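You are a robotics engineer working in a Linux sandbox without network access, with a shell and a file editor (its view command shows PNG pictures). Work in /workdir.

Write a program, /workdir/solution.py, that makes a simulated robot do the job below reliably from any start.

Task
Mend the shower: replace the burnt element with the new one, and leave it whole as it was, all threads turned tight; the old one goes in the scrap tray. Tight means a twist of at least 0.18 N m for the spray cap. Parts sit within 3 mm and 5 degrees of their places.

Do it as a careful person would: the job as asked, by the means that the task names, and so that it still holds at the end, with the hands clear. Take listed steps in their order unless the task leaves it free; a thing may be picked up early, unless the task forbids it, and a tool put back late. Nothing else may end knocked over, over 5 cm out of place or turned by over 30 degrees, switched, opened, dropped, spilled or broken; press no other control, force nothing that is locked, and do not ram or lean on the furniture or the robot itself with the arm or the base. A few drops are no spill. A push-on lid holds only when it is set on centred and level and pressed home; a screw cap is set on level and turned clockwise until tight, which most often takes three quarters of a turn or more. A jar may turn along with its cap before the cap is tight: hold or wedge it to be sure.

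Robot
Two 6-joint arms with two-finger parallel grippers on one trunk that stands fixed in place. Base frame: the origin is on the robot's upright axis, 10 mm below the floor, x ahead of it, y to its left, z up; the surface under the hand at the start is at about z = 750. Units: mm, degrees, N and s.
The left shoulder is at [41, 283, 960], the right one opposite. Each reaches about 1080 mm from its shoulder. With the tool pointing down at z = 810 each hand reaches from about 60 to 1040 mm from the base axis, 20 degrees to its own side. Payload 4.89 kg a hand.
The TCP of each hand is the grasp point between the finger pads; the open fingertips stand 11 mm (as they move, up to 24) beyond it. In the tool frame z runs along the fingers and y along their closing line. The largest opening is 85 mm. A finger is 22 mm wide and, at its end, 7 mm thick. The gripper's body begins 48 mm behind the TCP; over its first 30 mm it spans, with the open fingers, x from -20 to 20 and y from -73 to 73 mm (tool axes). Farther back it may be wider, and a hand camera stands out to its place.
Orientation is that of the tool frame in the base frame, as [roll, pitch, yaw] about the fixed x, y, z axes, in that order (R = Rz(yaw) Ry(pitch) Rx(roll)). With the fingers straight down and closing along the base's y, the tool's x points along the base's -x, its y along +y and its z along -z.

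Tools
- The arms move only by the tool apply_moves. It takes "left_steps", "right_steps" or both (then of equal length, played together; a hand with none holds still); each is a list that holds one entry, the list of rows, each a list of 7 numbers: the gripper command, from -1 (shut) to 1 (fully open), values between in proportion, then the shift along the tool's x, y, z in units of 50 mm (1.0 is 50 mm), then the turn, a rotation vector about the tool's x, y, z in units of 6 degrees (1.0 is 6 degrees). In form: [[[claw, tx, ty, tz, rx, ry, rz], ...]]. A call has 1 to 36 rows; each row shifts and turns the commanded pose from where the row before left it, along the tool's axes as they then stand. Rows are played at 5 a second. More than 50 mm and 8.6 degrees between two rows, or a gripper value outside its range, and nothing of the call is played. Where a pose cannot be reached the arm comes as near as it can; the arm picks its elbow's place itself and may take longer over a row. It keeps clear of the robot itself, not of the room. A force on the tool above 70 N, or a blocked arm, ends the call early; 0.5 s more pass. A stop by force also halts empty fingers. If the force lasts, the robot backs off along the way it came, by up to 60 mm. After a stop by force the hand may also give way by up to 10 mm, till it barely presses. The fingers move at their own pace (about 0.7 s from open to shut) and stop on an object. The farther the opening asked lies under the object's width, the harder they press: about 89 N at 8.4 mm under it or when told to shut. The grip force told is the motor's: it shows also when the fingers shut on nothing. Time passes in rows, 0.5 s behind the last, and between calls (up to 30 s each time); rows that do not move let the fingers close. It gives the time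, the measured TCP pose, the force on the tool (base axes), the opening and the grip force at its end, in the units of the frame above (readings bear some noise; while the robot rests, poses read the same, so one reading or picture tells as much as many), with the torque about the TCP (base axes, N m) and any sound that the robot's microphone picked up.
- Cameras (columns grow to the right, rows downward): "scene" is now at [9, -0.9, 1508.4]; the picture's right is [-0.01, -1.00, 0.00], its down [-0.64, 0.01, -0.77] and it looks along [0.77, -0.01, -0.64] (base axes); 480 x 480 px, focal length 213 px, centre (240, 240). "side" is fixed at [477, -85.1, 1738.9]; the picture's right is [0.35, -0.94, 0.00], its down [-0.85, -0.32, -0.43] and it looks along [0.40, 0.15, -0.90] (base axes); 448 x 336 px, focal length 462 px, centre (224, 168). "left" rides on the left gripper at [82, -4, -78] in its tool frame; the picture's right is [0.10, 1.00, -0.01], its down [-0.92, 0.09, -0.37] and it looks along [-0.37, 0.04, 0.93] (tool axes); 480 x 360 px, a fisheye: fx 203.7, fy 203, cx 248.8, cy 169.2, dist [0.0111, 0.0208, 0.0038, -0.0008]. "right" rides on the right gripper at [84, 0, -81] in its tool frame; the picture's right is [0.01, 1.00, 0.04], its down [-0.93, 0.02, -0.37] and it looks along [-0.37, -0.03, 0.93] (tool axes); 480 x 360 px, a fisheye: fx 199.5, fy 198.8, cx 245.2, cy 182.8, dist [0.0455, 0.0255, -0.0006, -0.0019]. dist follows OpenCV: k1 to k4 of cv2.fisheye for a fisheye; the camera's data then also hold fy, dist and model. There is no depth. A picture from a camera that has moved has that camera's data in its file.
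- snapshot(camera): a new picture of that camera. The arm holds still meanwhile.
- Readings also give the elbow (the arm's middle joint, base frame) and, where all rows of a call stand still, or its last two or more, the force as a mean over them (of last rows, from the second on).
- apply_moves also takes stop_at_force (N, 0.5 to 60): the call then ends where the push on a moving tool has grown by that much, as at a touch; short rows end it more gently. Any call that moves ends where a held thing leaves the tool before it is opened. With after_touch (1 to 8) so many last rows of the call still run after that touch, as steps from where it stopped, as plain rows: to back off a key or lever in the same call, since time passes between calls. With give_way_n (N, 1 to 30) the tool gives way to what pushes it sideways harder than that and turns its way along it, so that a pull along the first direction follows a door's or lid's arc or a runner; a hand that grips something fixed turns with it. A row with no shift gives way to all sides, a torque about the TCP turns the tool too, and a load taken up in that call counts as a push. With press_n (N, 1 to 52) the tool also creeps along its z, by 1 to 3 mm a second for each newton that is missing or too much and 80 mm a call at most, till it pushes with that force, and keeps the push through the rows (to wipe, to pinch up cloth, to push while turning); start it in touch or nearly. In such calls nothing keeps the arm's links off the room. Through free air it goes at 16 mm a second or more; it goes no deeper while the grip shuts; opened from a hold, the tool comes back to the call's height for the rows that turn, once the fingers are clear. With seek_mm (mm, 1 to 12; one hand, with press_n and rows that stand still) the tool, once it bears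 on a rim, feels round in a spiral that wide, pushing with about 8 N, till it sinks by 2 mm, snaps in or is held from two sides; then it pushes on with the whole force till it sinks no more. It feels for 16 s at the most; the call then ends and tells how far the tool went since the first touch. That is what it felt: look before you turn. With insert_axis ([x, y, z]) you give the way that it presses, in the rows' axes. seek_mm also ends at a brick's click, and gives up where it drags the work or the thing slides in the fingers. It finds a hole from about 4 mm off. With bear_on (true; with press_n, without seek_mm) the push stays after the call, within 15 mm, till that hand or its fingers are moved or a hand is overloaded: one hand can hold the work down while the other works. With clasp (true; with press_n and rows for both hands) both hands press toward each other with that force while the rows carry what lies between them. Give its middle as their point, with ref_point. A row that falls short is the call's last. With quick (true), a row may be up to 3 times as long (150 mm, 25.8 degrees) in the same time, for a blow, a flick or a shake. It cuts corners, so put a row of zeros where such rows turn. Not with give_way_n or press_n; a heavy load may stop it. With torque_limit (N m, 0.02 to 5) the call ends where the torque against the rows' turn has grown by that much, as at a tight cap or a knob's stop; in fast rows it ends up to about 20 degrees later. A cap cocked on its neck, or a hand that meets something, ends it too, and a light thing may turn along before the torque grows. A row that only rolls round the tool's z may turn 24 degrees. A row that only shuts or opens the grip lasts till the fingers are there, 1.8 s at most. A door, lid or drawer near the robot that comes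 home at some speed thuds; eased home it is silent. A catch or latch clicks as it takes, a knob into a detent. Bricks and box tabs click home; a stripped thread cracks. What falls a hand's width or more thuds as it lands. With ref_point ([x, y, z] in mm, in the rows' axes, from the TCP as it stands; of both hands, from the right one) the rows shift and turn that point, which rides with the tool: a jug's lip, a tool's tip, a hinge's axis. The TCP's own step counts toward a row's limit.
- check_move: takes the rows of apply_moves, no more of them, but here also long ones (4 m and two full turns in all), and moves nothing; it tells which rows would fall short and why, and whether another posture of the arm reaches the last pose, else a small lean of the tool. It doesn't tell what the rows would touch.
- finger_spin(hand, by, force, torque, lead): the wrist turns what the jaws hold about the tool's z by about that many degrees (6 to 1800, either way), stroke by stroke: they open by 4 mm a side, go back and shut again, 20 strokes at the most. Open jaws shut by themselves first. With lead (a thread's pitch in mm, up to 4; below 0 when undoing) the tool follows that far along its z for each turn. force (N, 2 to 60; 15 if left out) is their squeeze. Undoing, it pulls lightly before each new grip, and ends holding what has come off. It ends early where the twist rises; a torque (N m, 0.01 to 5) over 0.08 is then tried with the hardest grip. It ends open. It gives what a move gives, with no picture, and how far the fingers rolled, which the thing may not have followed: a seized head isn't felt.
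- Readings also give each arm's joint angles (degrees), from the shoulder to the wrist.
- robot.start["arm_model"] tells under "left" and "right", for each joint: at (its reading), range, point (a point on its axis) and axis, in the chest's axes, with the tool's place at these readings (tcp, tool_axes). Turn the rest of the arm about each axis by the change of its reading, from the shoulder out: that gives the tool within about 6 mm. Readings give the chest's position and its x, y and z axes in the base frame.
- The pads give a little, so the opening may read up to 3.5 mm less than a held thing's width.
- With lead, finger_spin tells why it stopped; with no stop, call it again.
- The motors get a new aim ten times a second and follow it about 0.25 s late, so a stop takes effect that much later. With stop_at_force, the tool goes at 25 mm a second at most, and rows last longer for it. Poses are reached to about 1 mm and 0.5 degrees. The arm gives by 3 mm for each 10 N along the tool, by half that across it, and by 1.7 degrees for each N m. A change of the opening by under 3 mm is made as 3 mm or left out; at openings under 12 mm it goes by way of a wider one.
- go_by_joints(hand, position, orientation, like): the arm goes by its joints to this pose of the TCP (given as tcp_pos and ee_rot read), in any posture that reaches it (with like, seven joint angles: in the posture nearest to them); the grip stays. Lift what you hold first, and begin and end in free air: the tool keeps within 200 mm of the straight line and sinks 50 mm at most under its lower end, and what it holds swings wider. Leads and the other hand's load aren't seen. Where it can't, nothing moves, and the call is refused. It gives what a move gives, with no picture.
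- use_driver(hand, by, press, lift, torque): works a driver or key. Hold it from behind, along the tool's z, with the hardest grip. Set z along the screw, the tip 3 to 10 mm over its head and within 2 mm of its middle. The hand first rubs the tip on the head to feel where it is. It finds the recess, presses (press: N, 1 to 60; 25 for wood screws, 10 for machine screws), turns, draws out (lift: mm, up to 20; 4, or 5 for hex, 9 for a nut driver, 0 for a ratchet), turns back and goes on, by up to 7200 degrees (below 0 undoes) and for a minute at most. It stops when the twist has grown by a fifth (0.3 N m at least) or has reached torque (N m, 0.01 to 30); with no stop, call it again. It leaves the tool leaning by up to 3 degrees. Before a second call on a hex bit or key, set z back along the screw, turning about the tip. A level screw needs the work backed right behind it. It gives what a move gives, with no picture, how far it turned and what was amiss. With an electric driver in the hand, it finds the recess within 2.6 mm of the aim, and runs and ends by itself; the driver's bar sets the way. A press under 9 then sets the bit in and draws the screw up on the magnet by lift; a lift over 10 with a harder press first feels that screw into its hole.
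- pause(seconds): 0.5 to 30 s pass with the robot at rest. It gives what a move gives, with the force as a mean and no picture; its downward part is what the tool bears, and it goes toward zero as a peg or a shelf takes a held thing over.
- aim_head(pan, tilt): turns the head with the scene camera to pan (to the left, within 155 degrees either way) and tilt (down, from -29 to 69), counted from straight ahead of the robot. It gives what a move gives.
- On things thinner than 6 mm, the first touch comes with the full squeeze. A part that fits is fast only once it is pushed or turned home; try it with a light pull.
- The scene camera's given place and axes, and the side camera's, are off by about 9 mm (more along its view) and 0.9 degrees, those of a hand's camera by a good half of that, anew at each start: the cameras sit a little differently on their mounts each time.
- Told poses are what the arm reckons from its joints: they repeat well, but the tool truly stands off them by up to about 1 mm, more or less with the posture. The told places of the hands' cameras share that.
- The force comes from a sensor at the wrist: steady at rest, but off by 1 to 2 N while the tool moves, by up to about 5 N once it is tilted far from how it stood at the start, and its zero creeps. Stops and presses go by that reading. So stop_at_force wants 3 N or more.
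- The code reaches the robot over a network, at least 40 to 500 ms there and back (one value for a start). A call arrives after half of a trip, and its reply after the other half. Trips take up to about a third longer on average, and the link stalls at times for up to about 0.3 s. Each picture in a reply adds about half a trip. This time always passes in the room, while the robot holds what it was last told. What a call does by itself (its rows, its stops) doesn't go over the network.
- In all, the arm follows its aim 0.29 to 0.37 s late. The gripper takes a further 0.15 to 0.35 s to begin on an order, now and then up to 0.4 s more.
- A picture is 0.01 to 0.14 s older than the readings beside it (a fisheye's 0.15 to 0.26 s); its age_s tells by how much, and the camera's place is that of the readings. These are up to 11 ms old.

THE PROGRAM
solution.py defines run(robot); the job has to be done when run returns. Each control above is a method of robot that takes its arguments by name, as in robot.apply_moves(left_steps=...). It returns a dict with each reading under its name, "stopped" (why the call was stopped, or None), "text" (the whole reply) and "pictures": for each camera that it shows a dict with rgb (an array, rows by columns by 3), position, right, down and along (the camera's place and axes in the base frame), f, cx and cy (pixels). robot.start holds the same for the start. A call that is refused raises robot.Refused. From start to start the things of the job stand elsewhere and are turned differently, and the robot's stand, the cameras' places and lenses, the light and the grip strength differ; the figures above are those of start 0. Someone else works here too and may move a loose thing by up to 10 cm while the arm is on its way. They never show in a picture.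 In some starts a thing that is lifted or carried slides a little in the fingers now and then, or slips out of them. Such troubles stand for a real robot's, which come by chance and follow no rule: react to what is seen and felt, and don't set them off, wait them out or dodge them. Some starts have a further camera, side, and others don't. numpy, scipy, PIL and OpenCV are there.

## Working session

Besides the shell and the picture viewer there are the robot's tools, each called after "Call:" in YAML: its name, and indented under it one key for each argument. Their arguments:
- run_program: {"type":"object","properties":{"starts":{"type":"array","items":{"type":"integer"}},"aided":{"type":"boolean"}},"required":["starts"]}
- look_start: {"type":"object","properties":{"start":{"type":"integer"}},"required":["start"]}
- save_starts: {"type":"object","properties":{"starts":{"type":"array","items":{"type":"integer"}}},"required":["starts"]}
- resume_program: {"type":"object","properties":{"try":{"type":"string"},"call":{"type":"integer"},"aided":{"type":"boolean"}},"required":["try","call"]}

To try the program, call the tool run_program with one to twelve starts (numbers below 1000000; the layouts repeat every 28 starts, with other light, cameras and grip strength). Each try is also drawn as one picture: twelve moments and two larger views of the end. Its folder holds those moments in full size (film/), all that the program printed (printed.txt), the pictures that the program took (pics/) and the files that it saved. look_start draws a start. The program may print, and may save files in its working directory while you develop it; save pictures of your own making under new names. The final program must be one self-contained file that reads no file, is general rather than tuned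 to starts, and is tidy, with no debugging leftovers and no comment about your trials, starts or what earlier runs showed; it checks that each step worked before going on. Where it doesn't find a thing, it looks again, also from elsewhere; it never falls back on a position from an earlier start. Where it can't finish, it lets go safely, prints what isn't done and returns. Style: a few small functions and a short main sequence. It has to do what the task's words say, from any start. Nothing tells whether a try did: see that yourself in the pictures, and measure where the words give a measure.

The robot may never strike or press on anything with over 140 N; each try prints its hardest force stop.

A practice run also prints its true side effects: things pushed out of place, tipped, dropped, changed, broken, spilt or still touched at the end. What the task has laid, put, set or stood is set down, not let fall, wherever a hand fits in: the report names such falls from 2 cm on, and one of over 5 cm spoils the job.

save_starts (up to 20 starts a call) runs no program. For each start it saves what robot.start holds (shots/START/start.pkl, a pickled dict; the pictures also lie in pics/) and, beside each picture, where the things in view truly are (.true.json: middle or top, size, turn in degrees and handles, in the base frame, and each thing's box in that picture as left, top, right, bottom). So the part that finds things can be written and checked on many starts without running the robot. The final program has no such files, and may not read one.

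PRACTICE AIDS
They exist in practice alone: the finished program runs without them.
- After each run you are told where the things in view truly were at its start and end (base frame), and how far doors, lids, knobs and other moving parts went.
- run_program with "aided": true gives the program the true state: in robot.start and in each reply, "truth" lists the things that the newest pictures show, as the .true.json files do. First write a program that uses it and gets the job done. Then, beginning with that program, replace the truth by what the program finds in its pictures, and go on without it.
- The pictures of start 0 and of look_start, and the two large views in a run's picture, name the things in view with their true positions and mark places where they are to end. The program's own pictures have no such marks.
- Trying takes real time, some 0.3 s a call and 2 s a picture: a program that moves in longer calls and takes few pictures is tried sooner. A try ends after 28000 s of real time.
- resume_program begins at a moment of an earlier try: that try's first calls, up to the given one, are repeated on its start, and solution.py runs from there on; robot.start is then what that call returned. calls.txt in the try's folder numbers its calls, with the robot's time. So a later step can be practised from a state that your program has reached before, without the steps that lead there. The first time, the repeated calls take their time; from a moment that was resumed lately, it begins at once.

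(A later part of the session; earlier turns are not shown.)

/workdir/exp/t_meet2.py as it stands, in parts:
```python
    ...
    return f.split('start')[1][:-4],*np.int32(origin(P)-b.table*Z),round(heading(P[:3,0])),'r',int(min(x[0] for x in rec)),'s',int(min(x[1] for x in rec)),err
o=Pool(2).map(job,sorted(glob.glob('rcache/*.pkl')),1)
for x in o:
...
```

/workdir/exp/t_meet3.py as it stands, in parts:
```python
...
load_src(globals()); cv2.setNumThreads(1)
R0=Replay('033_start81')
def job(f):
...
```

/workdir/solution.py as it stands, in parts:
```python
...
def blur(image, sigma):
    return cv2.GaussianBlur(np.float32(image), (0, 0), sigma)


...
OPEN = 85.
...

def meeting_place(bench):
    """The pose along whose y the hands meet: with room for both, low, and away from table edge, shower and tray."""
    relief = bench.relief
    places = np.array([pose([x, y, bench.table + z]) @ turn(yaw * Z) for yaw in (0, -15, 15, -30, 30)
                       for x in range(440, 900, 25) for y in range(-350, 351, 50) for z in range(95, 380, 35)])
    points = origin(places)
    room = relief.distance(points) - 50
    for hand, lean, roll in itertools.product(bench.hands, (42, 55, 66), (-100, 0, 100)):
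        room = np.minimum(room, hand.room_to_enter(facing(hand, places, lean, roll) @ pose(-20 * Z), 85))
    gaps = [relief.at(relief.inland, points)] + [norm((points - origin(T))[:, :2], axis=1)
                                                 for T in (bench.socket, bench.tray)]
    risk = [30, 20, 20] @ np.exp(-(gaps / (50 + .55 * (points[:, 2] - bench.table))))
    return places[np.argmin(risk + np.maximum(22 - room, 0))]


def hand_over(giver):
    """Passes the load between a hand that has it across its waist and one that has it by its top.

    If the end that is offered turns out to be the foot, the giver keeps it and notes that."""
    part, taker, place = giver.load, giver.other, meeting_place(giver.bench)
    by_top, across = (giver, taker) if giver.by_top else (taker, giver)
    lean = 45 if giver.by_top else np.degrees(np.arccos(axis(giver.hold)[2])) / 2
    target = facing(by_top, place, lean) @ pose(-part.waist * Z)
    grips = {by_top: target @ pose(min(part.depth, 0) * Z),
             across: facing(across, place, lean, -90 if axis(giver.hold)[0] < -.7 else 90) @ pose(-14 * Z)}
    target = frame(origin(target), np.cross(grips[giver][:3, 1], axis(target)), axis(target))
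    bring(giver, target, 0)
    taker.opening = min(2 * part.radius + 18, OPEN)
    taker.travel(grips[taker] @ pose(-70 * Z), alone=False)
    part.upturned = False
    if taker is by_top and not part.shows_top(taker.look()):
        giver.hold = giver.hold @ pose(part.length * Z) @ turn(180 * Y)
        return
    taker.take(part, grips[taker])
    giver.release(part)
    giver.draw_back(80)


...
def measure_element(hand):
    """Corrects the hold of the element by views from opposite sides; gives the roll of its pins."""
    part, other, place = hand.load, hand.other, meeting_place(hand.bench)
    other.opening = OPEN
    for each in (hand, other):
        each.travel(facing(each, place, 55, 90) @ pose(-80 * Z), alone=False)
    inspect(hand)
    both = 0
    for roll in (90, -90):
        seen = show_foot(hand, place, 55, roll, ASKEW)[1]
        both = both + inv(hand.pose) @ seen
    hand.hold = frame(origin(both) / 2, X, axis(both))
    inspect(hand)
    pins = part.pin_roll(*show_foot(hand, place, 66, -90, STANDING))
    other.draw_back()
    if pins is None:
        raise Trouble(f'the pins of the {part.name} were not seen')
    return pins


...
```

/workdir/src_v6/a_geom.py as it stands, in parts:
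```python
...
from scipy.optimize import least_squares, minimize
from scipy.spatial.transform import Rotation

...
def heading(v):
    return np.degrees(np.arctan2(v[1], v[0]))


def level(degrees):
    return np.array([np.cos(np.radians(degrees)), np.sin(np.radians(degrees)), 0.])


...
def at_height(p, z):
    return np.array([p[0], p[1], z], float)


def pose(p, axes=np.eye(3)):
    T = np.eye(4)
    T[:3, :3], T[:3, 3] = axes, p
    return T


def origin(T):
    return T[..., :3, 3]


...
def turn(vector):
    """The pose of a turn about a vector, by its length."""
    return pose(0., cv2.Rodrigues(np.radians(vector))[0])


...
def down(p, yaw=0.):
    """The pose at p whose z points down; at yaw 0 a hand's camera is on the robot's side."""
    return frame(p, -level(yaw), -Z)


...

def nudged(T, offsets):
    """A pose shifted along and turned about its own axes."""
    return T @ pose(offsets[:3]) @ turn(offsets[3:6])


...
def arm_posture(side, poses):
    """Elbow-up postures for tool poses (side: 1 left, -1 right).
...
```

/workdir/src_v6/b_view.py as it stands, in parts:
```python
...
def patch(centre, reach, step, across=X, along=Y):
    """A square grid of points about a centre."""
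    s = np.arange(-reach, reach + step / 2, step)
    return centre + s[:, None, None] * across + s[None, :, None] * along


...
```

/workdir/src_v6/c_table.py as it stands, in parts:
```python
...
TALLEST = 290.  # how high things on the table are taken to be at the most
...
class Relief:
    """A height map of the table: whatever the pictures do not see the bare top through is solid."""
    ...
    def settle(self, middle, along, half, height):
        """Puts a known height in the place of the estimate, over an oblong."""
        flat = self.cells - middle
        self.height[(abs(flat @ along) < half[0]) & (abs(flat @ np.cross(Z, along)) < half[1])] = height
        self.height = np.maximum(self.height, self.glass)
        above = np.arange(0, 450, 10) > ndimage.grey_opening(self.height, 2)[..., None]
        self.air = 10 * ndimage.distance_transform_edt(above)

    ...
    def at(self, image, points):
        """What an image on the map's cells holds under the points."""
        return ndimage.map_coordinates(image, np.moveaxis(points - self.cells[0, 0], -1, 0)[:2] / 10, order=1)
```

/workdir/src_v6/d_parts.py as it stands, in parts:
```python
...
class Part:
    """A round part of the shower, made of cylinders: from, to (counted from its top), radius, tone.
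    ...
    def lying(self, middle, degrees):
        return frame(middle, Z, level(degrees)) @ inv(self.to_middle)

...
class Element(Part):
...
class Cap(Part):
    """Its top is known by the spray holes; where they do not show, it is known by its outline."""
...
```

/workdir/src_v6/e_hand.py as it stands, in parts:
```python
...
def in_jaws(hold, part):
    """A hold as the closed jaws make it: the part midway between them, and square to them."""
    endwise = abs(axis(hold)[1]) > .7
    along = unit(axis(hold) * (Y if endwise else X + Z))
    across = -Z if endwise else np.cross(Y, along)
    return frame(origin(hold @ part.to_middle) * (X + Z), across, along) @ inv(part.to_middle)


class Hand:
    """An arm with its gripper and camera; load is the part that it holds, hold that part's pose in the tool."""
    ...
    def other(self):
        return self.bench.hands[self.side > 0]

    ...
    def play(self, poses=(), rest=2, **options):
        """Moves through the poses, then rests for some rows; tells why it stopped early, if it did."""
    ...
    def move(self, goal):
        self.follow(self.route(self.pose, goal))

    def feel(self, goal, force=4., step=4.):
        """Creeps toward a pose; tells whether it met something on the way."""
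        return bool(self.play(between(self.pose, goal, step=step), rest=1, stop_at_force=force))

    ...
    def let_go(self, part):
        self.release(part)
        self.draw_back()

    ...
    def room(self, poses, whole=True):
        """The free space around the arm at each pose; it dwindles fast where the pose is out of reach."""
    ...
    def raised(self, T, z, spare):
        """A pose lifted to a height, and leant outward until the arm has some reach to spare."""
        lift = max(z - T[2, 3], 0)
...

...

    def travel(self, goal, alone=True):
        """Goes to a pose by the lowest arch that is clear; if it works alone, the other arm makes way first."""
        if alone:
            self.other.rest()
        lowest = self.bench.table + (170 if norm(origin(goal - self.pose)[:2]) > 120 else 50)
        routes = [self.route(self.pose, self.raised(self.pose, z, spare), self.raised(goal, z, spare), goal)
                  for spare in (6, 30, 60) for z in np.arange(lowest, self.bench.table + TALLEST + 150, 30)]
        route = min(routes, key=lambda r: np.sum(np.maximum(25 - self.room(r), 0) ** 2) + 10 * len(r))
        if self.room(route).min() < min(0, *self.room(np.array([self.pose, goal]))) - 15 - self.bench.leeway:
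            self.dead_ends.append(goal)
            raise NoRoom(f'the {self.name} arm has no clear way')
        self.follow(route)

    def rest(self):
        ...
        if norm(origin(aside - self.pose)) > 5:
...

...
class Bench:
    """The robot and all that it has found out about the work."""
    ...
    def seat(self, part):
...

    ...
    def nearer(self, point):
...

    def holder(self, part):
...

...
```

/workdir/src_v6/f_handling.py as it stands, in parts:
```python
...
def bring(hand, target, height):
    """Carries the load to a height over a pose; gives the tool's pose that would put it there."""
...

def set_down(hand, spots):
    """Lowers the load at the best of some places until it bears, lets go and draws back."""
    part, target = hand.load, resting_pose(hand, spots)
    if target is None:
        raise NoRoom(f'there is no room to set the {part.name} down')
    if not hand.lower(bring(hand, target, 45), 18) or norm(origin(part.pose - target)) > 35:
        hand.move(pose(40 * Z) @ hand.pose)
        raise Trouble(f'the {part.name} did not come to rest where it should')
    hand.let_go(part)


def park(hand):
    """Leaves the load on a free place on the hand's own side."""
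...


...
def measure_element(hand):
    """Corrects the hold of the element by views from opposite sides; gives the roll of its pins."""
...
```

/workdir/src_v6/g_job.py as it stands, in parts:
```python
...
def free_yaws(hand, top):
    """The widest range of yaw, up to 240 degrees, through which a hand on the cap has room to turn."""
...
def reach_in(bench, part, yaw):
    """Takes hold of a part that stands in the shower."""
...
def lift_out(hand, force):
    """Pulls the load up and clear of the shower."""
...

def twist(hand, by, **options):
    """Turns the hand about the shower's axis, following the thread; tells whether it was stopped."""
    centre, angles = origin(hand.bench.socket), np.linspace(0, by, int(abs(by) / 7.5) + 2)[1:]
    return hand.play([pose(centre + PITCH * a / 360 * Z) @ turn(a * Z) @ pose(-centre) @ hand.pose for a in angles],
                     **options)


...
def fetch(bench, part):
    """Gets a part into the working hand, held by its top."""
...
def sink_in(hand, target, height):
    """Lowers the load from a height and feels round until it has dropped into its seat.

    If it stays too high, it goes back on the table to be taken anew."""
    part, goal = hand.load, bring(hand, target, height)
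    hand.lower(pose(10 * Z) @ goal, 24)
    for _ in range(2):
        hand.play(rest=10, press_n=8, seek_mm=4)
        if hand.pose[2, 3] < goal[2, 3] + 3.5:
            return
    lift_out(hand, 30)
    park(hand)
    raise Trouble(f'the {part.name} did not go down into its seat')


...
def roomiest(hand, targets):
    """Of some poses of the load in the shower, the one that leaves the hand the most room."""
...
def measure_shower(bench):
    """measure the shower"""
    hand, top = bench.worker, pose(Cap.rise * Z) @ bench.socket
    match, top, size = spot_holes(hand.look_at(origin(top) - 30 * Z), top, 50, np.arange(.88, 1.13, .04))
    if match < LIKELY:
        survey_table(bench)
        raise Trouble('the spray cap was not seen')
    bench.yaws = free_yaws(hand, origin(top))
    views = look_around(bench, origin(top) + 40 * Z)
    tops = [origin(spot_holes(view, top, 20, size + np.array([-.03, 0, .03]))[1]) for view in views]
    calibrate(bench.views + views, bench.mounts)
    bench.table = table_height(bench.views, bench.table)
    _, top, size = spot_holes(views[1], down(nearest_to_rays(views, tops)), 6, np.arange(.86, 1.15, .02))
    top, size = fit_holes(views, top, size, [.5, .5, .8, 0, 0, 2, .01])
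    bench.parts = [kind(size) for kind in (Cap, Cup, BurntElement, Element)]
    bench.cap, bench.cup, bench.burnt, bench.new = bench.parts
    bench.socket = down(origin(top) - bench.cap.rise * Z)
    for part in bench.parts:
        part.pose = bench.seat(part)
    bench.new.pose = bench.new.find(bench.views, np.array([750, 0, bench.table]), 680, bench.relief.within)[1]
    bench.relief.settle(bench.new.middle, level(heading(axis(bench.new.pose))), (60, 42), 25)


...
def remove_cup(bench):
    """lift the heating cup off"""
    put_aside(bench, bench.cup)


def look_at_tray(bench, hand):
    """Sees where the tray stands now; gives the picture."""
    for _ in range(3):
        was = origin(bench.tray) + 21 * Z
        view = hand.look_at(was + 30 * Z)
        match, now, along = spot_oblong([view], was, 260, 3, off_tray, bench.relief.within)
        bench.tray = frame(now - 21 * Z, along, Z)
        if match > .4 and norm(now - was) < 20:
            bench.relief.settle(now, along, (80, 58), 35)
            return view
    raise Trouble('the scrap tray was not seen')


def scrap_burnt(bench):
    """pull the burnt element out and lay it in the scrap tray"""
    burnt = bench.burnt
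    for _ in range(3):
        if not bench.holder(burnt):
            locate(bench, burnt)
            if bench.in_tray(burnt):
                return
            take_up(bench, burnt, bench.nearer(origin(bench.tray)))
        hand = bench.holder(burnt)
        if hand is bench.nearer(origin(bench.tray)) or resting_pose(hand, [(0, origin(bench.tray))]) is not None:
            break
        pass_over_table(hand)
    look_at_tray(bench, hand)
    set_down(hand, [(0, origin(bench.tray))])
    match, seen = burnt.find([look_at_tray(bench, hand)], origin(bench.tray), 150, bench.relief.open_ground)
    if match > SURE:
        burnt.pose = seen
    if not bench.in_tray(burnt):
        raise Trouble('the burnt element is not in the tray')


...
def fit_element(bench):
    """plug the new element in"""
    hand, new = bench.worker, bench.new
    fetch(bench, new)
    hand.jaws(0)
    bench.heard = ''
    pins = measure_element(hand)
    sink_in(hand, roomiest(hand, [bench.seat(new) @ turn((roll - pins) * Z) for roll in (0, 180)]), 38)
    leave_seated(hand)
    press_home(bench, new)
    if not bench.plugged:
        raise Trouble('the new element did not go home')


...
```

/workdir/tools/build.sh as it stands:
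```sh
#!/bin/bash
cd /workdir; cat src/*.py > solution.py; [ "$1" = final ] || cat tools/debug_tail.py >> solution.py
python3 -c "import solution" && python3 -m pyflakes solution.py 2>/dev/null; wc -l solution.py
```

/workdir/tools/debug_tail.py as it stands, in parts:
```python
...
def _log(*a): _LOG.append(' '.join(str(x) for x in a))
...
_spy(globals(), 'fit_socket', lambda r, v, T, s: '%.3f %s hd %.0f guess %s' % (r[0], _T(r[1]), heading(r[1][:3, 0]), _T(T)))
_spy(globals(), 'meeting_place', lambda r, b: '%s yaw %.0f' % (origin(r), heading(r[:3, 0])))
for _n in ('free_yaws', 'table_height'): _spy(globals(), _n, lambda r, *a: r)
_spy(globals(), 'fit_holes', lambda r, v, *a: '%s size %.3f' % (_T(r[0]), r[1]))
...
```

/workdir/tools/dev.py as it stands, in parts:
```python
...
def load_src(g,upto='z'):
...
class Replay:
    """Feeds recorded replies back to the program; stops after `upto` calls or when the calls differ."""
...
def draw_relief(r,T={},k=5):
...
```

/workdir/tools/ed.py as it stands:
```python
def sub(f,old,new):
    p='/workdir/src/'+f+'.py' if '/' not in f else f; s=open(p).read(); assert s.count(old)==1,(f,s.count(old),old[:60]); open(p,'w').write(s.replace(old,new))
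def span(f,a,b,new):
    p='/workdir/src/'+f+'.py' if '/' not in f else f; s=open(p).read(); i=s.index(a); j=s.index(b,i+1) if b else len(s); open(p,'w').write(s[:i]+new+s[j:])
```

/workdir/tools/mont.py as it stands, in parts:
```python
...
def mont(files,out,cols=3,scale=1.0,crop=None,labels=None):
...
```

View /tmp/m.png

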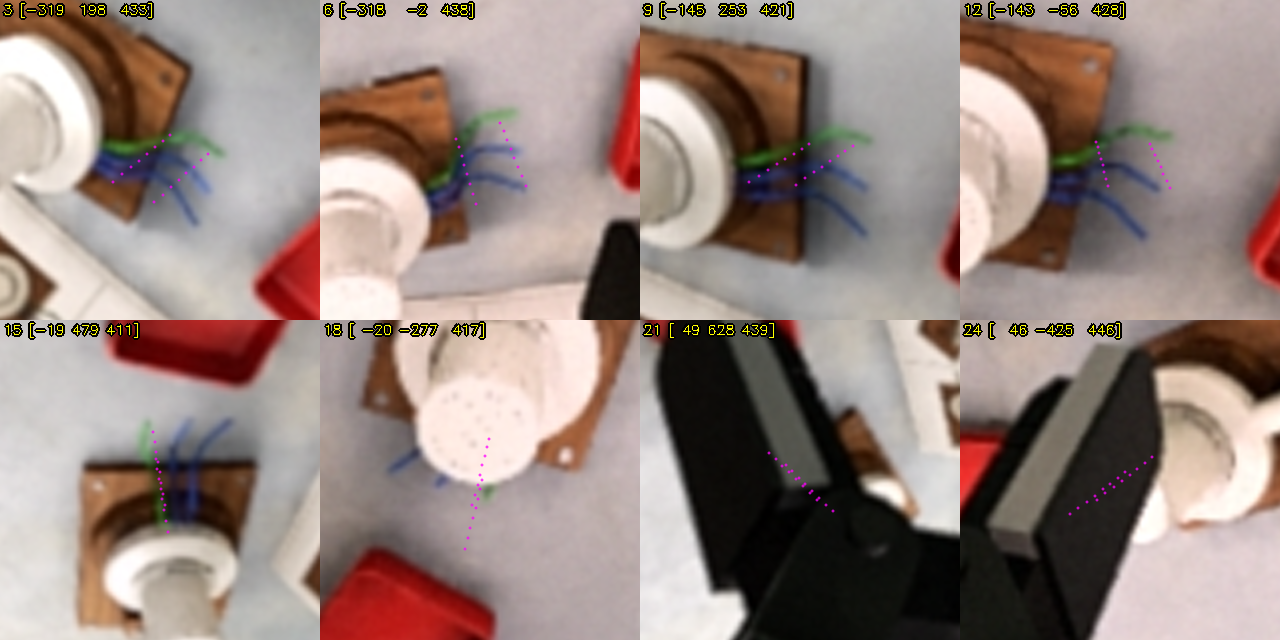

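```bash
cd /workdir && cat > /tmp/p.py <<'E'
import sys; sys.path.insert(0,'tools')
from ed import *
sub('a_geom','''from scipy.spatial.transform''','''from scipy.sparse.csgraph import dijkstra
from scipy.spatial import cKDTree
from scipy.spatial.transform''')
sub('a_geom','''def nudged(''','''def cheapest_path(tolls, first, last):
    """The way from one cell of an array to another on which the tolls add up to the least, as flat indices."""
    cells = cKDTree(np.argwhere(np.ones(tolls.shape)))
    steps = cells.sparse_distance_matrix(cells, 1.8, output_type='coo_matrix').multiply(tolls.ravel())
    onward, path = dijkstra(steps, indices=last, return_predecessors=True)[1], [first]
    while path[-1] != last:
        path.append(onward[path[-1]])
    return path


def nudged(''')
span('e_hand','    def travel(','        if self.room(route).min()','''    def toll(self, poses):
        """The cost of passing each pose: for little room, and for a load that is high up or near the table's edge."""
        toll, relief = 10 + np.maximum(25 - self.room(poses), 0) ** 2, self.bench.relief
        if self.load:
            points = origin(poses @ self.hold @ self.load.to_middle)
            toll += (points[:, 2] - self.bench.table) ** 2 / 400 + 60 * np.exp(-relief.at(relief.inland, points) / 80)
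        return toll

    def winding_route(self, goal):
        """The cheapest way to a pose through places beside, over and under the straight way."""
        shifts = patch(0 * Z, 240, 20, level(heading(origin(goal - self.pose)) + 90), Z)
        line = np.array([self.pose, *self.route(self.pose, goal)])
        lattice = np.array([pose(shift) for shift in shifts.reshape(-1, 3)]) @ line[:, None]
        tolls, middle = np.reshape([self.toll(layer) for layer in lattice], (-1, *shifts.shape[:2])), shifts.size // 6
        return self.route(*lattice.reshape(-1, 4, 4)[cheapest_path(tolls, middle, tolls.size - middle - 1)])

    def travel(self, goal, alone=True):
        """Goes to a pose by the lowest way that is clear; if it works alone, the other arm makes way first."""
        if alone:
            self.other.rest()
        far = norm(origin(goal - self.pose)[:2]) > 120
        heights = self.bench.table + np.arange(170 if far else 50, TALLEST + 150, 30)
        routes = [self.route(self.pose, self.raised(self.pose, z, spare), self.raised(goal, z, spare), goal)
                  for spare in (6, 30, 60) for z in heights]
        if self.load and far:
            routes.append(self.winding_route(goal))
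        route = min(routes, key=lambda r: self.toll(r).sum())
''')
sub('g_job','''def twist(''','''def held_from_sides(hand):
    """Tries the load with a light push both ways along the fingers' closing line."""
    middle = hand.pose
    held = all(hand.feel(middle @ pose(4 * way * Y), 5, .9) for way in (1, -1))
    hand.move(middle)
    return held


def twist(''')
sub('g_job','''        hand.play(rest=10, press_n=8, seek_mm=4)
''','''        if not held_from_sides(hand):
            hand.play(rest=10, press_n=8, seek_mm=4)
''')
sub('g_job','''    burnt = bench.burnt
    for _ in range(3):''','''    burnt = bench.burnt
    look_at_tray(bench, bench.holder(burnt) or bench.nearer(origin(bench.tray)))
    for _ in range(3):''')
sub('g_job','''    look_at_tray(bench, hand)
    set_down''','''    set_down''')
E
python3 /tmp/p.py; cat tools/clear.py; cat > exp/t_low.py <<'E'
# kinematic dry run of all carries: heights of the load and room, with and without the winding route
import sys; sys.path.insert(0,'tools')
from dev import *
from multiprocessing import Pool
load_src(globals()); cv2.setNumThreads(1)
R0=Replay('033_start81'); WR=Hand.winding_route
def job(a):
    f,new=a
    Hand.winding_route=WR if new else lambda s,g:s.route(s.pose,pose(-900*Z)@g,g)
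    d=pickle.load(open(f,'rb')); b=Bench(R0); r=Relief.__new__(Relief); r.__dict__=d; r.glass=0*r.height; r.settle(np.zeros(3),X,(0,0),0); b.relief=r; b.table=r.cells[0,0,2]; b.leeway=5
    b.socket=down(at_height(d['truth']['spray cap']['centre'],b.table+72)); b.tray=pose(at_height(d['truth']['scrap tray']['centre'],b.table+4)); b.worker=w=b.nearer(origin(b.socket)); h=w.other
    b.parts=[k(1.) for k in (Cap,Cup,BurntElement,Element)]; b.cap,b.cup,b.burnt,b.new=b.parts
    for p in b.parts: p.pose=b.seat(p)
    t=d['truth']['new element']; e=b.new; e.pose=e.lying(np.array(t['centre']),t['yaw']); r.settle(e.middle,level(t['yaw']),(60,42),25)
    rec=[]
    def follow(s,poses):
        if s.load and sys._getframe(1).f_code.co_name=='travel':
            P=origin(np.array([s.pose,*poses])@s.hold@s.load.to_middle)
            rec.append((s.load.name,s.room(poses).min(),arm_posture(s.side,poses)[0].min(),P-b.table*Z))
        s.pose=poses[-1]
        if s.load: s.load.pose=s.pose@s.hold
    Hand.follow=follow; Hand.look=lambda s:None; Hand.jaws=lambda s,o:setattr(s,'opening',min(o,85)); globals()['inspect']=lambda h:None
    Hand.feel=lambda s,g,*a,**k:s.move(g); Hand.lower=lambda s,g,_:s.move(g) or True
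    Part.fit=Cap.fit=lambda s,v,T,st:(1,T); Element.pin_roll=lambda *a:0; globals()['locate']=lambda *a:None; Element.shows_top=lambda *a:True
    def take(s,p,g): s.move(g); s.opening=p.width-5; s.load,s.hold=p,in_jaws(inv(s.pose)@p.pose,p)
    Hand.take=take
    w.pose=down([460,470*w.side,1125]); h.pose=down([460,470*h.side,1125]); err=''; t0=time.time()
    try:
        b.yaws=free_yaws(w,origin(b.socket)+62*Z); m=np.mean(b.yaws)
        for p in b.parts[:3]:
            reach_in(b,p,m); lift_out(w,1)
            park(w) if p is not b.burnt else set_down(w,[(0,origin(b.tray))])
        for k in range(6):
            try: fetch(b,e); break
            except NoRoom: b.leeway+=6; err+='L'
        measure_element(w); b.leeway=5
        w.move(bring(w,roomiest(w,[b.seat(e)@turn(a*Z) for a in(0,90,180,270)]),38)); w.let_go(e)
        for p in b.cup,b.cap:
            fetch(b,p); w.move(bring(w,down(origin(b.seat(p)),m),p.length+10)); w.let_go(p)
    except Exception as x: err+=repr(x)
    return f.split('start')[1][:-4],rec,err,time.time()-t0,draw_relief(r,k=3),r.cells[-1,-1]
F=sorted(glob.glob('rcache/*.pkl'))
for new in map(int,sys.argv[1]):
    o=Pool(2).map(job,[(f,new) for f in F],1); pickle.dump(o,open(f'/tmp/low{new}.pkl','wb'))
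    print('new' if new else 'old','cpu %.1f'%np.mean([x[3] for x in o]),[(x[0],x[2]) for x in o if x[2]])
    for n in ('spray cap','heating cup','burnt element','new element'):
        R=[y for x in o for y in x[1] if y[0]==n]
        L=lambda z:sum((norm(np.diff(y[3],axis=0),axis=1)*(y[3][1:,2]>z)).sum() for y in R)/len(o)
        print(' ',n,'path',int(L(0)),'>100:',int(L(100)),'>150:',int(L(150)),'>220:',int(L(220)),'room',np.percentile([y[1] for y in R],[0,10,50]).round(),'slack',round(min(y[2] for y in R)))
E
time python3 exp/t_low.py 01
```

```text
# true clearance between the arms' balls and the clutter over recorded (aided) runs
import sys,glob; sys.path.insert(0,'/workdir/tools')
from dev import *
g={}; load_src(g); globals().update({k:v for k,v in g.items() if k[0]!='_'})
def paths(R):
    last=R.start
    for n,(name,k,r) in enumerate(R.calls,1):
        if name!='apply_moves' or isinstance(r,str): continue
        h='left' if 'left_steps' in k else 'right'
        T=pose(last[h+'_tcp_pos'],Rotation.from_euler('xyz',last[h+'_ee_rot'],degrees=True).as_matrix()); P=[]
        for row in k[h+'_steps'][0]: T=T@pose(50*np.array(row[1:4]))@turn(6*np.array(row[4:],float)); P.append(T)
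        last=r
        if not r['stopped']: yield n,h,np.array(P),(row[0]+1)*42.5
for pat in sys.argv[1:]:
  for r in sorted(glob.glob(f'/workdir/runs/{pat}*/calls.pkl')):
    run=r.split('/')[-2]; R=Replay(run); b=Bench(R); best={}
    T={n:x for n,x in all_truth(run).items() if 'size' in x and 'centre' in x and not any(w in n for w in('element','cap','cup','tray','scrap','leaflet','block')) and x['foot_top_z'][1]-x['foot_top_z'][0]>50 and x['centre'][0]<1300 and abs(x['centre'][1])<800}
    W={int(l.split()[0]):l.split()[2] for l in open(f'/workdir/runs/{run}/log.txt') if l[0].isdigit()}
    for n,h,P,op in paths(R):
        H=b.hands[h=='right']; H.opening=op; C,rad=H.balls(P)
        for name,x in T.items():
            d=np.hypot(np.maximum(norm(C[...,:2]-x['centre'][:2],axis=-1)-max(x['size'][:2])/2,0),np.maximum(C[...,2]-x['foot_top_z'][1],0))-rad
            if d.min()<best.get(name,(1e9,))[0]: best[name]=(round(d.min()),n,W[n][:50],int(d.min(0).argmin()))
    if best: k=min(best,key=best.get); print(run[:3],run[9:],k,*best[k])
old cpu 6.6 [('27', "NoRoom('there is no room to set the burnt element down')"), ('29', "NoRoom('there is no room to set the burnt element down')"), ('48', "NoRoom('there is no room to set the burnt element down')"), ('32', 'L'), ('37', "NoRoom('there is no room to set the burnt element down')"), ('53', 'L'), ('55', "NoRoom('there is no room to set the burnt element down')"), ('66', "NoRoom('there is no room to set the burnt element down')"), ('76', "NoRoom('there is no room to set the burnt element down')"), ('78', "NoRoom('there is no room to set the burnt element down')")]
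  spray cap path 968 >100: 941 >150: 840 >220: 181 room [ 1.  1. 10.] slack 4
  heating cup path 983 >100: 955 >150: 852 >220: 88 room [-9.  8. 12.] slack 7
  burnt element path 313 >100: 276 >150: 43 >220: 9 room [ 2. 13. 15.] slack 0
  new element path 955 >100: 888 >150: 546 >220: 182 room [-2. 14. 26.] slack 2
new cpu 8.5 [('27', "NoRoom('there is no room to set the burnt element down')"), ('29', "NoRoom('there is no room to set the burnt element down')"), ('48', "NoRoom('there is no room to set the burnt element down')"), ('32', 'L'), ('37', "NoRoom('there is no room to set the burnt element down')"), ('53', 'L'), ('55', "NoRoom('there is no room to set the burnt element down')"), ('66', "NoRoom('there is no room to set the burnt element down')"), ('76', "NoRoom('there is no room to set the burnt element down')"), ('78', "NoRoom('there is no room to set the burnt element down')")]
  spray cap path 828 >100: 490 >150: 256 >220: 0 room [ 1.  1. 11.] slack 1
  heating cup path 837 >100: 427 >150: 183 >220: 0 room [ 6.  8. 16.] slack 2
  burnt element path 324 >100: 166 >150: 13 >220: 0 room [ 2. 15. 15.] slack 0
  new element path 833 >100: 348 >150: 54 >220: 8 room [-2. 19. 23.] slack 0
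real	8m17.407s
user	16m0.206s
sys	0m4.883s
```

```bash
cd /workdir && cat > exp/t_low2.py <<'E'
import sys; sys.path.insert(0,'tools')
from dev import *
import cv2
o=pickle.load(open('/tmp/low1.pkl','rb')); ims=[]
C={'spray cap':(255,255,255),'heating cup':(255,200,0),'burnt element':(0,0,255),'new element':(0,255,0)}
for s,rec,err,_,im,c0 in o[3::5][:12]:
    for n,_,_,P in rec: cv2.polylines(im,[np.int32((c0-P)[:,1::-1]*.3+1.5)],False,C[n])
    ims.append(im)
mont(ims,'/tmp/m.png',3,1,labels=[x[0] for x in o[3::5]])
E
python3 exp/t_low2.py
```

```text
(no output)
```

View /tmp/m.png

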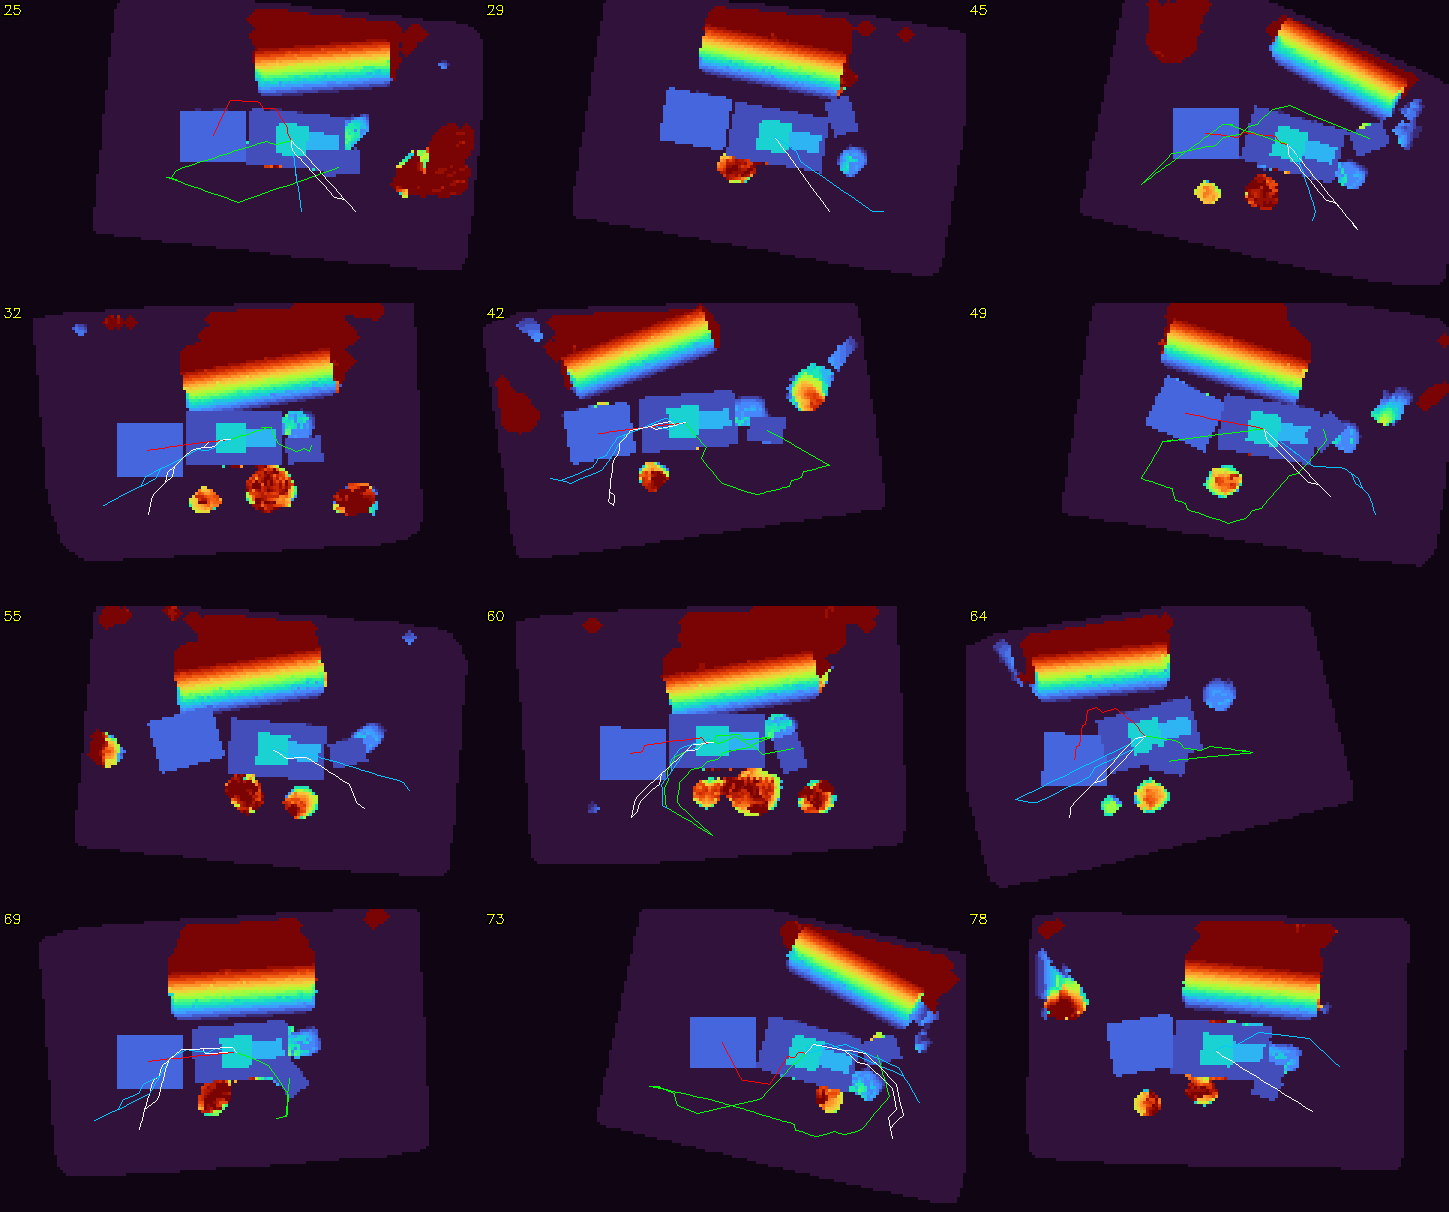

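```bash
cd /workdir && cat > /tmp/p.py <<'E'
import sys; sys.path.insert(0,'tools')
from ed import *
span('e_hand','    def toll(','    def winding_route','''    def toll(self, poses):
        """The cost of passing each pose: for little room, and for a load that is high, near an edge or over a thing."""
        toll, relief = 10 + np.maximum(25 - self.room(poses), 0) ** 2, self.bench.relief
        if self.load:
            points = origin(poses @ self.hold @ self.load.to_middle)
            toll += (points[:, 2] - self.bench.table) ** 2 / 400 + 60 * np.exp(-relief.at(relief.inland, points) / 80)
            toll += 30 * relief.at(blur(relief.height > 0, 2), points)
        return toll

''')
sub('f_handling','''def meeting_place(bench):
    """The pose along whose y the hands meet: with room for both, low, and away from table edge, shower and tray."""''','''def meeting_place(bench, part):
    """The pose along whose y the hands meet: roomy, low, near a part, and away from table edge, shower and tray."""''')
sub('f_handling','np.argmin(risk + np.maximum(22 - room, 0))','np.argmin(risk + np.maximum(22 - room, 0) + norm(points - part.middle, axis=1) / 300)')
sub('f_handling','''    part, taker, place = giver.load, giver.other, meeting_place(giver.bench)''','''    part, taker, place = giver.load, giver.other, meeting_place(giver.bench, giver.load)''')
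sub('f_handling','meeting_place(hand.bench)','meeting_place(hand.bench, hand.load)')
sub('/workdir/tools/debug_tail.py',"lambda r, b: '%s yaw","lambda r, *b: '%s yaw")
sub('/workdir/tools/debug_tail.py',"('free_yaws', 'table_height')","('free_yaws', 'table_height', 'held_from_sides')")
E
python3 /tmp/p.py; cat > tools/drop_tail.py <<'E'


# ======== development only: lets go of the load during some carries, to practise the recovery
_rng = np.random.default_rng(); _drops = []; _follow = Hand.follow
_P = {'spray cap': .15, 'heating cup': .5, 'burnt element': .25, 'new element': .45}
def _follow2(s, poses):
    if s.load and sys._getframe(1).f_code.co_name == 'travel' and norm(origin(poses[-1] - s.pose)[:2]) > 120 and len(_drops) < 4 and _drops.count(s.load.name) < 2 and _rng.random() < _P[s.load.name]:
        k = int(_rng.integers(1, len(poses))); _drops.append(s.load.name)
        s.play(poses[:k], rest=0); was = s.opening; s.opening = min(was + 30, OPEN)
        _log('   !! DROP', s.load.name, np.int32(s.load.middle - s.bench.table * Z), 'over', s.bench.relief.at(s.bench.relief.height, s.load.middle[None]))
        try: s.play(rest=5)
        finally: s.opening = was
    return _follow(s, poses)
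Hand.follow = _follow2
E
tools/build.sh && cat tools/drop_tail.py >> solution.py && python3 -c "import solution"
```

```text
1717 solution.py
```

Call:
run_program:
  starts: [126,136,120,92,32,42,60,69,73,45,64,133]
  aided: true

```text
start 126: the program ran to its end; ended at 733 s after 327 calls; force stops 0; side effects: none; picture: runs/040_start126/film.png
truly, at the start (base frame, mm): new element middle [879.0, -140.0, 743.0], turned -93.0 degrees; spray cap middle [906.0, 130.0, 828.0], turned -82.0 degrees; scrap top [869.0, 420.0, 735.0], turned -81.0 degrees; cotton pad pack middle [727.0, 238.0, 823.0], turned 153.0 degrees; glued pipe middle [820.0, -29.0, 786.0], turned -83.0 degrees
truly, at the end (base frame, mm): new element middle [906.0, 130.0, 817.0], turned -79.0 degrees; spray cap middle [906.0, 130.0, 828.0], turned 5.0 degrees; burnt element middle [867.0, 431.0, 747.0], turned 9.0 degrees; scrap top [869.0, 420.0, 735.0], turned -81.0 degrees
Trying to lift the heating cup off: the heating cup slipped out of the fingers.
Trying to plug the new element in: the new element slipped out of the fingers.
The shower is mended.
calls 327 real 703 s cpu 49 s

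start 136: the program ran to its end; ended at 1905 s after 809 calls; force stops 0; side effects: es cup on the floor; picture: runs/040_start136/film.png
truly, at the start (base frame, mm): new element middle [787.0, -444.0, 762.0], turned -165.0 degrees; spray cap middle [885.0, -262.0, 858.0], turned -103.0 degrees; scrap top [937.0, 15.0, 752.0], turned -115.0 degrees; hair cream tub middle [696.0, -182.0, 824.0], turned 136.0 degrees
truly, at the end (base frame, mm): heating cup middle [435.0, -250.0, 29.0], turned 48.0 degrees; new element middle [885.0, -262.0, 846.0], turned -102.0 degrees; spray cap middle [621.0, -507.0, 781.0], turned 16.0 degrees; burnt element middle [944.0, 15.0, 765.0], turned 19.0 degrees; scrap top [937.0, 15.0, 753.0], turned -115.0 degrees
Trying to plug the new element in: the new element slipped out of the fingers.
Trying to plug the new element in: the new element slipped out of the fingers.
Trying to plug the new element in: the new element slipped out of the fingers.
Trying to put the heating cup back: the heating cup slipped out of the fingers.
Trying to put the heating cup back: the heating cup slipped out of the fingers.
Trying to put the heating cup back: the heating cup is no longer where it was.
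Trying to put the heating cup back: the heating cup was not found.
Not done: put the heating cup back, screw the spray cap on, turn the spray cap tight
calls 809 real 1566 s cpu 130 s

start 120: the program ran to its end; ended at 967 s after 422 calls; force stops 0; side effects: none; picture: runs/040_start120/film.png
truly, at the start (base frame, mm): new element middle [792.0, 131.0, 752.0], turned 0.0 degrees; spray cap middle [871.0, 206.0, 841.0], turned 0.0 degrees; scrap top [793.0, 443.0, 744.0], turned -92.0 degrees; glued pipe middle [635.0, 326.0, 796.0], turned 80.0 degrees; scrap tray middle [793.0, 443.0, 755.0], turned -92.0 degrees; dish soap bottle middle [669.0, 187.0, 838.0], turned -126.0 degrees
truly, at the end (base frame, mm): new element middle [871.0, 206.0, 829.0], turned 105.0 degrees; spray cap middle [871.0, 206.0, 841.0], turned 154.0 degrees; burnt element middle [785.0, 444.0, 756.0], turned 72.0 degrees; scrap top [793.0, 442.0, 744.0], turned -92.0 degrees; glued pipe middle [635.0, 326.0, 796.0], turned 80.0 degrees
Trying to plug the new element in: the new element slipped out of the fingers.
Trying to plug the new element in: the new element slipped out of the fingers.
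Trying to plug the new element in: the new element slipped out of the fingers.
Trying to plug the new element in: the new element slipped out of the fingers.
The shower is mended.
calls 422 real 916 s cpu 60 s

start 92: the program ran to its end; ended at 1086 s after 428 calls; force stops 0; side effects: none; picture: runs/040_start92/film.png
truly, at the start (base frame, mm): new element middle [786.0, 122.0, 752.0], turned 155.0 degrees; spray cap middle [871.0, 206.0, 841.0], turned 0.0 degrees; scrap top [793.0, 443.0, 744.0], turned -92.0 degrees; glued pipe middle [631.0, 325.0, 796.0], turned 80.0 degrees; spray bottle middle [790.0, -99.0, 875.0], turned 106.0 degrees; scrap tray middle [793.0, 443.0, 755.0], turned -92.0 degrees
truly, at the end (base frame, mm): new element middle [871.0, 206.0, 829.0], turned -74.0 degrees; spray cap middle [871.0, 206.0, 841.0], turned -4.0 degrees; burnt element middle [792.0, 438.0, 756.0], turned -90.0 degrees; scrap top [793.0, 445.0, 744.0], turned -92.0 degrees; glued pipe middle [631.0, 325.0, 796.0], turned 80.0 degrees
Trying to lift the heating cup off: the heating cup slipped out of the fingers.
Trying to pull the burnt element out and lay it in the scrap tray: the burnt element slipped out of the fingers.
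Trying to put the heating cup back: the heating cup slipped out of the fingers.
Trying to put the heating cup back: the heating cup slipped out of the fingers.
The shower is mended.
calls 428 real 1006 s cpu 58 s

start 32: the program ran to its end; ended at 851 s after 331 calls; force stops 0; side effects: none; picture: runs/040_start32/film.png
truly, at the start (base frame, mm): new element middle [815.0, -209.0, 744.0], turned -85.0 degrees; spray cap middle [851.0, 36.0, 829.0], turned -87.0 degrees; scrap top [813.0, 313.0, 737.0], turned -89.0 degrees; dish soap bottle middle [586.0, 288.0, 830.0], turned 93.0 degrees; glued pipe middle [729.0, -330.0, 788.0], turned 70.0 degrees
truly, at the end (base frame, mm): new element middle [851.0, 36.0, 818.0], turned -87.0 degrees; spray cap middle [851.0, 36.0, 829.0], turned -27.0 degrees; burnt element middle [809.0, 302.0, 748.0], turned -171.0 degrees; scrap top [813.0, 313.0, 737.0], turned -89.0 degrees; dish soap bottle middle [586.0, 288.0, 830.0], turned 93.0 degrees; glued pipe middle [729.0, -330.0, 788.0], turned 70.0 degrees
Trying to lift the heating cup off: the heating cup slipped out of the fingers.
Trying to plug the new element in: the new element slipped out of the fingers.
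The shower is mended.
calls 331 real 800 s cpu 48 s

start 42: the program ran to its end; ended at 1097 s after 458 calls; force stops 0; side effects: none; picture: runs/040_start42/film.png
truly, at the start (base frame, mm): new element middle [883.0, -140.0, 743.0], turned -93.0 degrees; spray cap middle [906.0, 130.0, 828.0], turned -82.0 degrees; scrap top [869.0, 420.0, 735.0], turned -81.0 degrees; hair cream tub middle [731.0, 56.0, 806.0], turned 158.0 degrees; scrap tray middle [869.0, 420.0, 746.0], turned -81.0 degrees
truly, at the end (base frame, mm): new element middle [906.0, 130.0, 817.0], turned 97.0 degrees; spray cap middle [906.0, 130.0, 828.0], turned 9.0 degrees; burnt element middle [869.0, 421.0, 747.0], turned 103.0 degrees; scrap top [869.0, 420.0, 735.0], turned -81.0 degrees
Trying to put the heating cup back: the heating cup slipped out of the fingers.
Trying to put the heating cup back: the heating cup slipped out of the fingers.
The shower is mended.
calls 458 real 1093 s cpu 66 s

start 60: the program ran to its end; ended at 1588 s after 579 calls; force stops 0; side effects: none; picture: runs/040_start60/film.png
truly, at the start (base frame, mm): new element middle [814.0, -219.0, 744.0], turned -162.0 degrees; spray cap middle [851.0, 36.0, 829.0], turned -87.0 degrees; scrap top [813.0, 313.0, 737.0], turned -89.0 degrees; hand torch middle [646.0, 128.0, 816.0], turned 102.0 degrees; hand soap bottle middle [665.0, -311.0, 860.0], turned -98.0 degrees; cotton pad pack middle [706.0, -83.0, 825.0], turned 145.0 degrees; scrap tray middle [813.0, 313.0, 748.0], turned -89.0 degrees
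truly, at the end (base frame, mm): heating cup middle [721.0, 520.0, 758.0], turned -87.0 degrees; new element middle [807.0, -23.0, 757.0], turned 28.0 degrees; spray cap middle [600.0, 310.0, 762.0], turned 153.0 degrees; burnt element middle [812.0, 311.0, 748.0], turned 68.0 degrees; scrap top [813.0, 313.0, 737.0], turned -89.0 degrees; hand soap bottle middle [665.0, -311.0, 860.0], turned -98.0 degrees
Trying to plug the new element in: the new element slipped out of the fingers.
Trying to plug the new element in: the new element was not found.
Not done: plug the new element in, put the heating cup back, screw the spray cap on, turn the spray cap tight
calls 579 real 1223 s cpu 102 s

start 69: the program ran to its end; ended at 1081 s after 435 calls; force stops 0; side effects: none; picture: runs/040_start69/film.png
truly, at the start (base frame, mm): new element middle [743.0, -158.0, 762.0], turned -137.0 degrees; spray cap middle [828.0, 17.0, 859.0], turned 132.0 degrees; scrap top [798.0, 311.0, 753.0], turned -92.0 degrees; spray bottle middle [678.0, 93.0, 885.0], turned 162.0 degrees; scrap tray middle [798.0, 311.0, 764.0], turned -92.0 degrees
truly, at the end (base frame, mm): new element middle [828.0, 17.0, 845.0], turned -87.0 degrees; spray cap middle [828.0, 17.0, 857.0], turned -8.0 degrees; burnt element middle [799.0, 305.0, 766.0], turned 2.0 degrees; scrap top [798.0, 311.0, 753.0], turned -92.0 degrees
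Trying to plug the new element in: the new element slipped out of the fingers.
Trying to plug the new element in: the fingers did not get around the new element.
The shower is mended.
calls 435 real 1010 s cpu 57 s

start 73: the program ran to its end; ended at 1057 s after 434 calls; force stops 0; side effects: none; picture: runs/040_start73/film.png
truly, at the start (base frame, mm): new element middle [833.0, -521.0, 755.0], turned 106.0 degrees; spray cap middle [824.0, -269.0, 853.0], turned -29.0 degrees; scrap top [861.0, 8.0, 746.0], turned -88.0 degrees; hand torch middle [668.0, -354.0, 825.0], turned 10.0 degrees; wooden block middle [721.0, -483.0, 752.0], turned -124.0 degrees; citric acid beaker middle [651.0, -163.0, 787.0], turned 46.0 degrees
truly, at the end (base frame, mm): heating cup middle [824.0, -270.0, 848.0], turned 167.0 degrees; new element middle [824.0, -269.0, 840.0], turned 79.0 degrees; spray cap middle [824.0, -269.0, 852.0], turned -40.0 degrees; burnt element middle [858.0, 7.0, 759.0], turned 49.0 degrees; scrap top [861.0, 8.0, 746.0], turned -88.0 degrees; hand torch middle [668.0, -354.0, 825.0], turned 10.0 degrees
Trying to lift the heating cup off: the heating cup slipped out of the fingers.
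Trying to put the heating cup back: the heating cup slipped out of the fingers.
The shower is mended.
calls 434 real 1004 s cpu 61 s

start 45: the program ran to its end; ended at 1521 s after 684 calls; force stops 0; side effects: none; picture: runs/040_start45/film.png
truly, at the start (base frame, mm): new element middle [842.0, -540.0, 755.0], turned -69.0 degrees; spray cap middle [824.0, -268.0, 853.0], turned -29.0 degrees; scrap top [861.0, 8.0, 746.0], turned -88.0 degrees; hand torch middle [668.0, -354.0, 825.0], turned 10.0 degrees
truly, at the end (base frame, mm): heating cup middle [824.0, -268.0, 848.0], turned 39.0 degrees; new element middle [824.0, -268.0, 840.0], turned -100.0 degrees; spray cap middle [824.0, -268.0, 852.0], turned 0.0 degrees; burnt element middle [864.0, 8.0, 759.0], turned 0.0 degrees; scrap top [862.0, 8.0, 746.0], turned -88.0 degrees; hand torch middle [668.0, -354.0, 825.0], turned 10.0 degrees
Trying to pull the burnt element out and lay it in the scrap tray: the burnt element slipped out of the fingers.
Trying to pull the burnt element out and lay it in the scrap tray: there is no room to take the burnt element.
Trying to pull the burnt element out and lay it in the scrap tray: there is no room to take the burnt element.
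Trying to plug the new element in: the new element slipped out of the fingers.
Trying to plug the new element in: the new element slipped out of the fingers.
Trying to plug the new element in: the new element slipped out of the fingers.
Trying to plug the new element in: the new element slipped out of the fingers.
Trying to put the heating cup back: the heating cup slipped out of the fingers.
The shower is mended.
calls 684 real 1394 s cpu 98 s

start 64: the program ran to its end; ended at 1222 s after 524 calls; force stops 0; side effects: none; picture: runs/040_start64/film.png
truly, at the start (base frame, mm): new element middle [790.0, 131.0, 753.0], turned 78.0 degrees; spray cap middle [871.0, 206.0, 841.0], turned 0.0 degrees; scrap top [793.0, 443.0, 744.0], turned -92.0 degrees; spray bottle middle [793.0, -98.0, 875.0], turned 106.0 degrees; glued pipe middle [635.0, 326.0, 796.0], turned 80.0 degrees
truly, at the end (base frame, mm): new element middle [871.0, 206.0, 829.0], turned -77.0 degrees; spray cap middle [871.0, 206.0, 841.0], turned -158.0 degrees; burnt element middle [796.0, 438.0, 756.0], turned -115.0 degrees; scrap top [793.0, 444.0, 744.0], turned -92.0 degrees; glued pipe middle [635.0, 326.0, 796.0], turned 80.0 degrees
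Trying to unscrew the spray cap: the spray cap slipped out of the fingers.
Trying to plug the new element in: the new element slipped out of the fingers.
Trying to plug the new element in: the new element slipped out of the fingers.
Trying to put the heating cup back: the heating cup slipped out of the fingers.
The shower is mended.
calls 524 real 1167 s cpu 83 s

start 133: the program ran to its end; ended at 1602 s after 625 calls; force stops 0; side effects: none; picture: runs/040_start133/film.png
truly, at the start (base frame, mm): new element middle [881.0, -394.0, 744.0], turned 31.0 degrees; spray cap middle [885.0, -190.0, 831.0], turned -99.0 degrees; scrap top [936.0, 72.0, 736.0], turned -114.0 degrees; spray bottle middle [691.0, -245.0, 867.0], turned 176.0 degrees; dish soap bottle middle [708.0, -56.0, 829.0], turned -45.0 degrees; wooden block middle [859.0, -464.0, 741.0], turned -124.0 degrees
truly, at the end (base frame, mm): heating cup middle [885.0, -189.0, 827.0], turned -63.0 degrees; new element middle [885.0, -190.0, 820.0], turned 80.0 degrees; spray cap middle [885.0, -190.0, 831.0], turned -34.0 degrees; burnt element middle [939.0, 68.0, 748.0], turned 160.0 degrees; scrap top [936.0, 72.0, 736.0], turned -114.0 degrees; spray bottle middle [691.0, -245.0, 867.0], turned 176.0 degrees
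Trying to lift the heating cup off: the heating cup slipped out of the fingers.
Trying to pull the burnt element out and lay it in the scrap tray: the burnt element slipped out of the fingers.
Trying to plug the new element in: the new element slipped out of the fingers.
Trying to plug the new element in: the new element slipped out of the fingers.
Trying to put the heating cup back: the heating cup slipped out of the fingers.
Trying to screw the spray cap on: the spray cap did not go down into its seat.
Trying to screw the spray cap on: the spray cap did not go down into its seat.
The shower is mended.
calls 625 real 1466 s cpu 87 s
```

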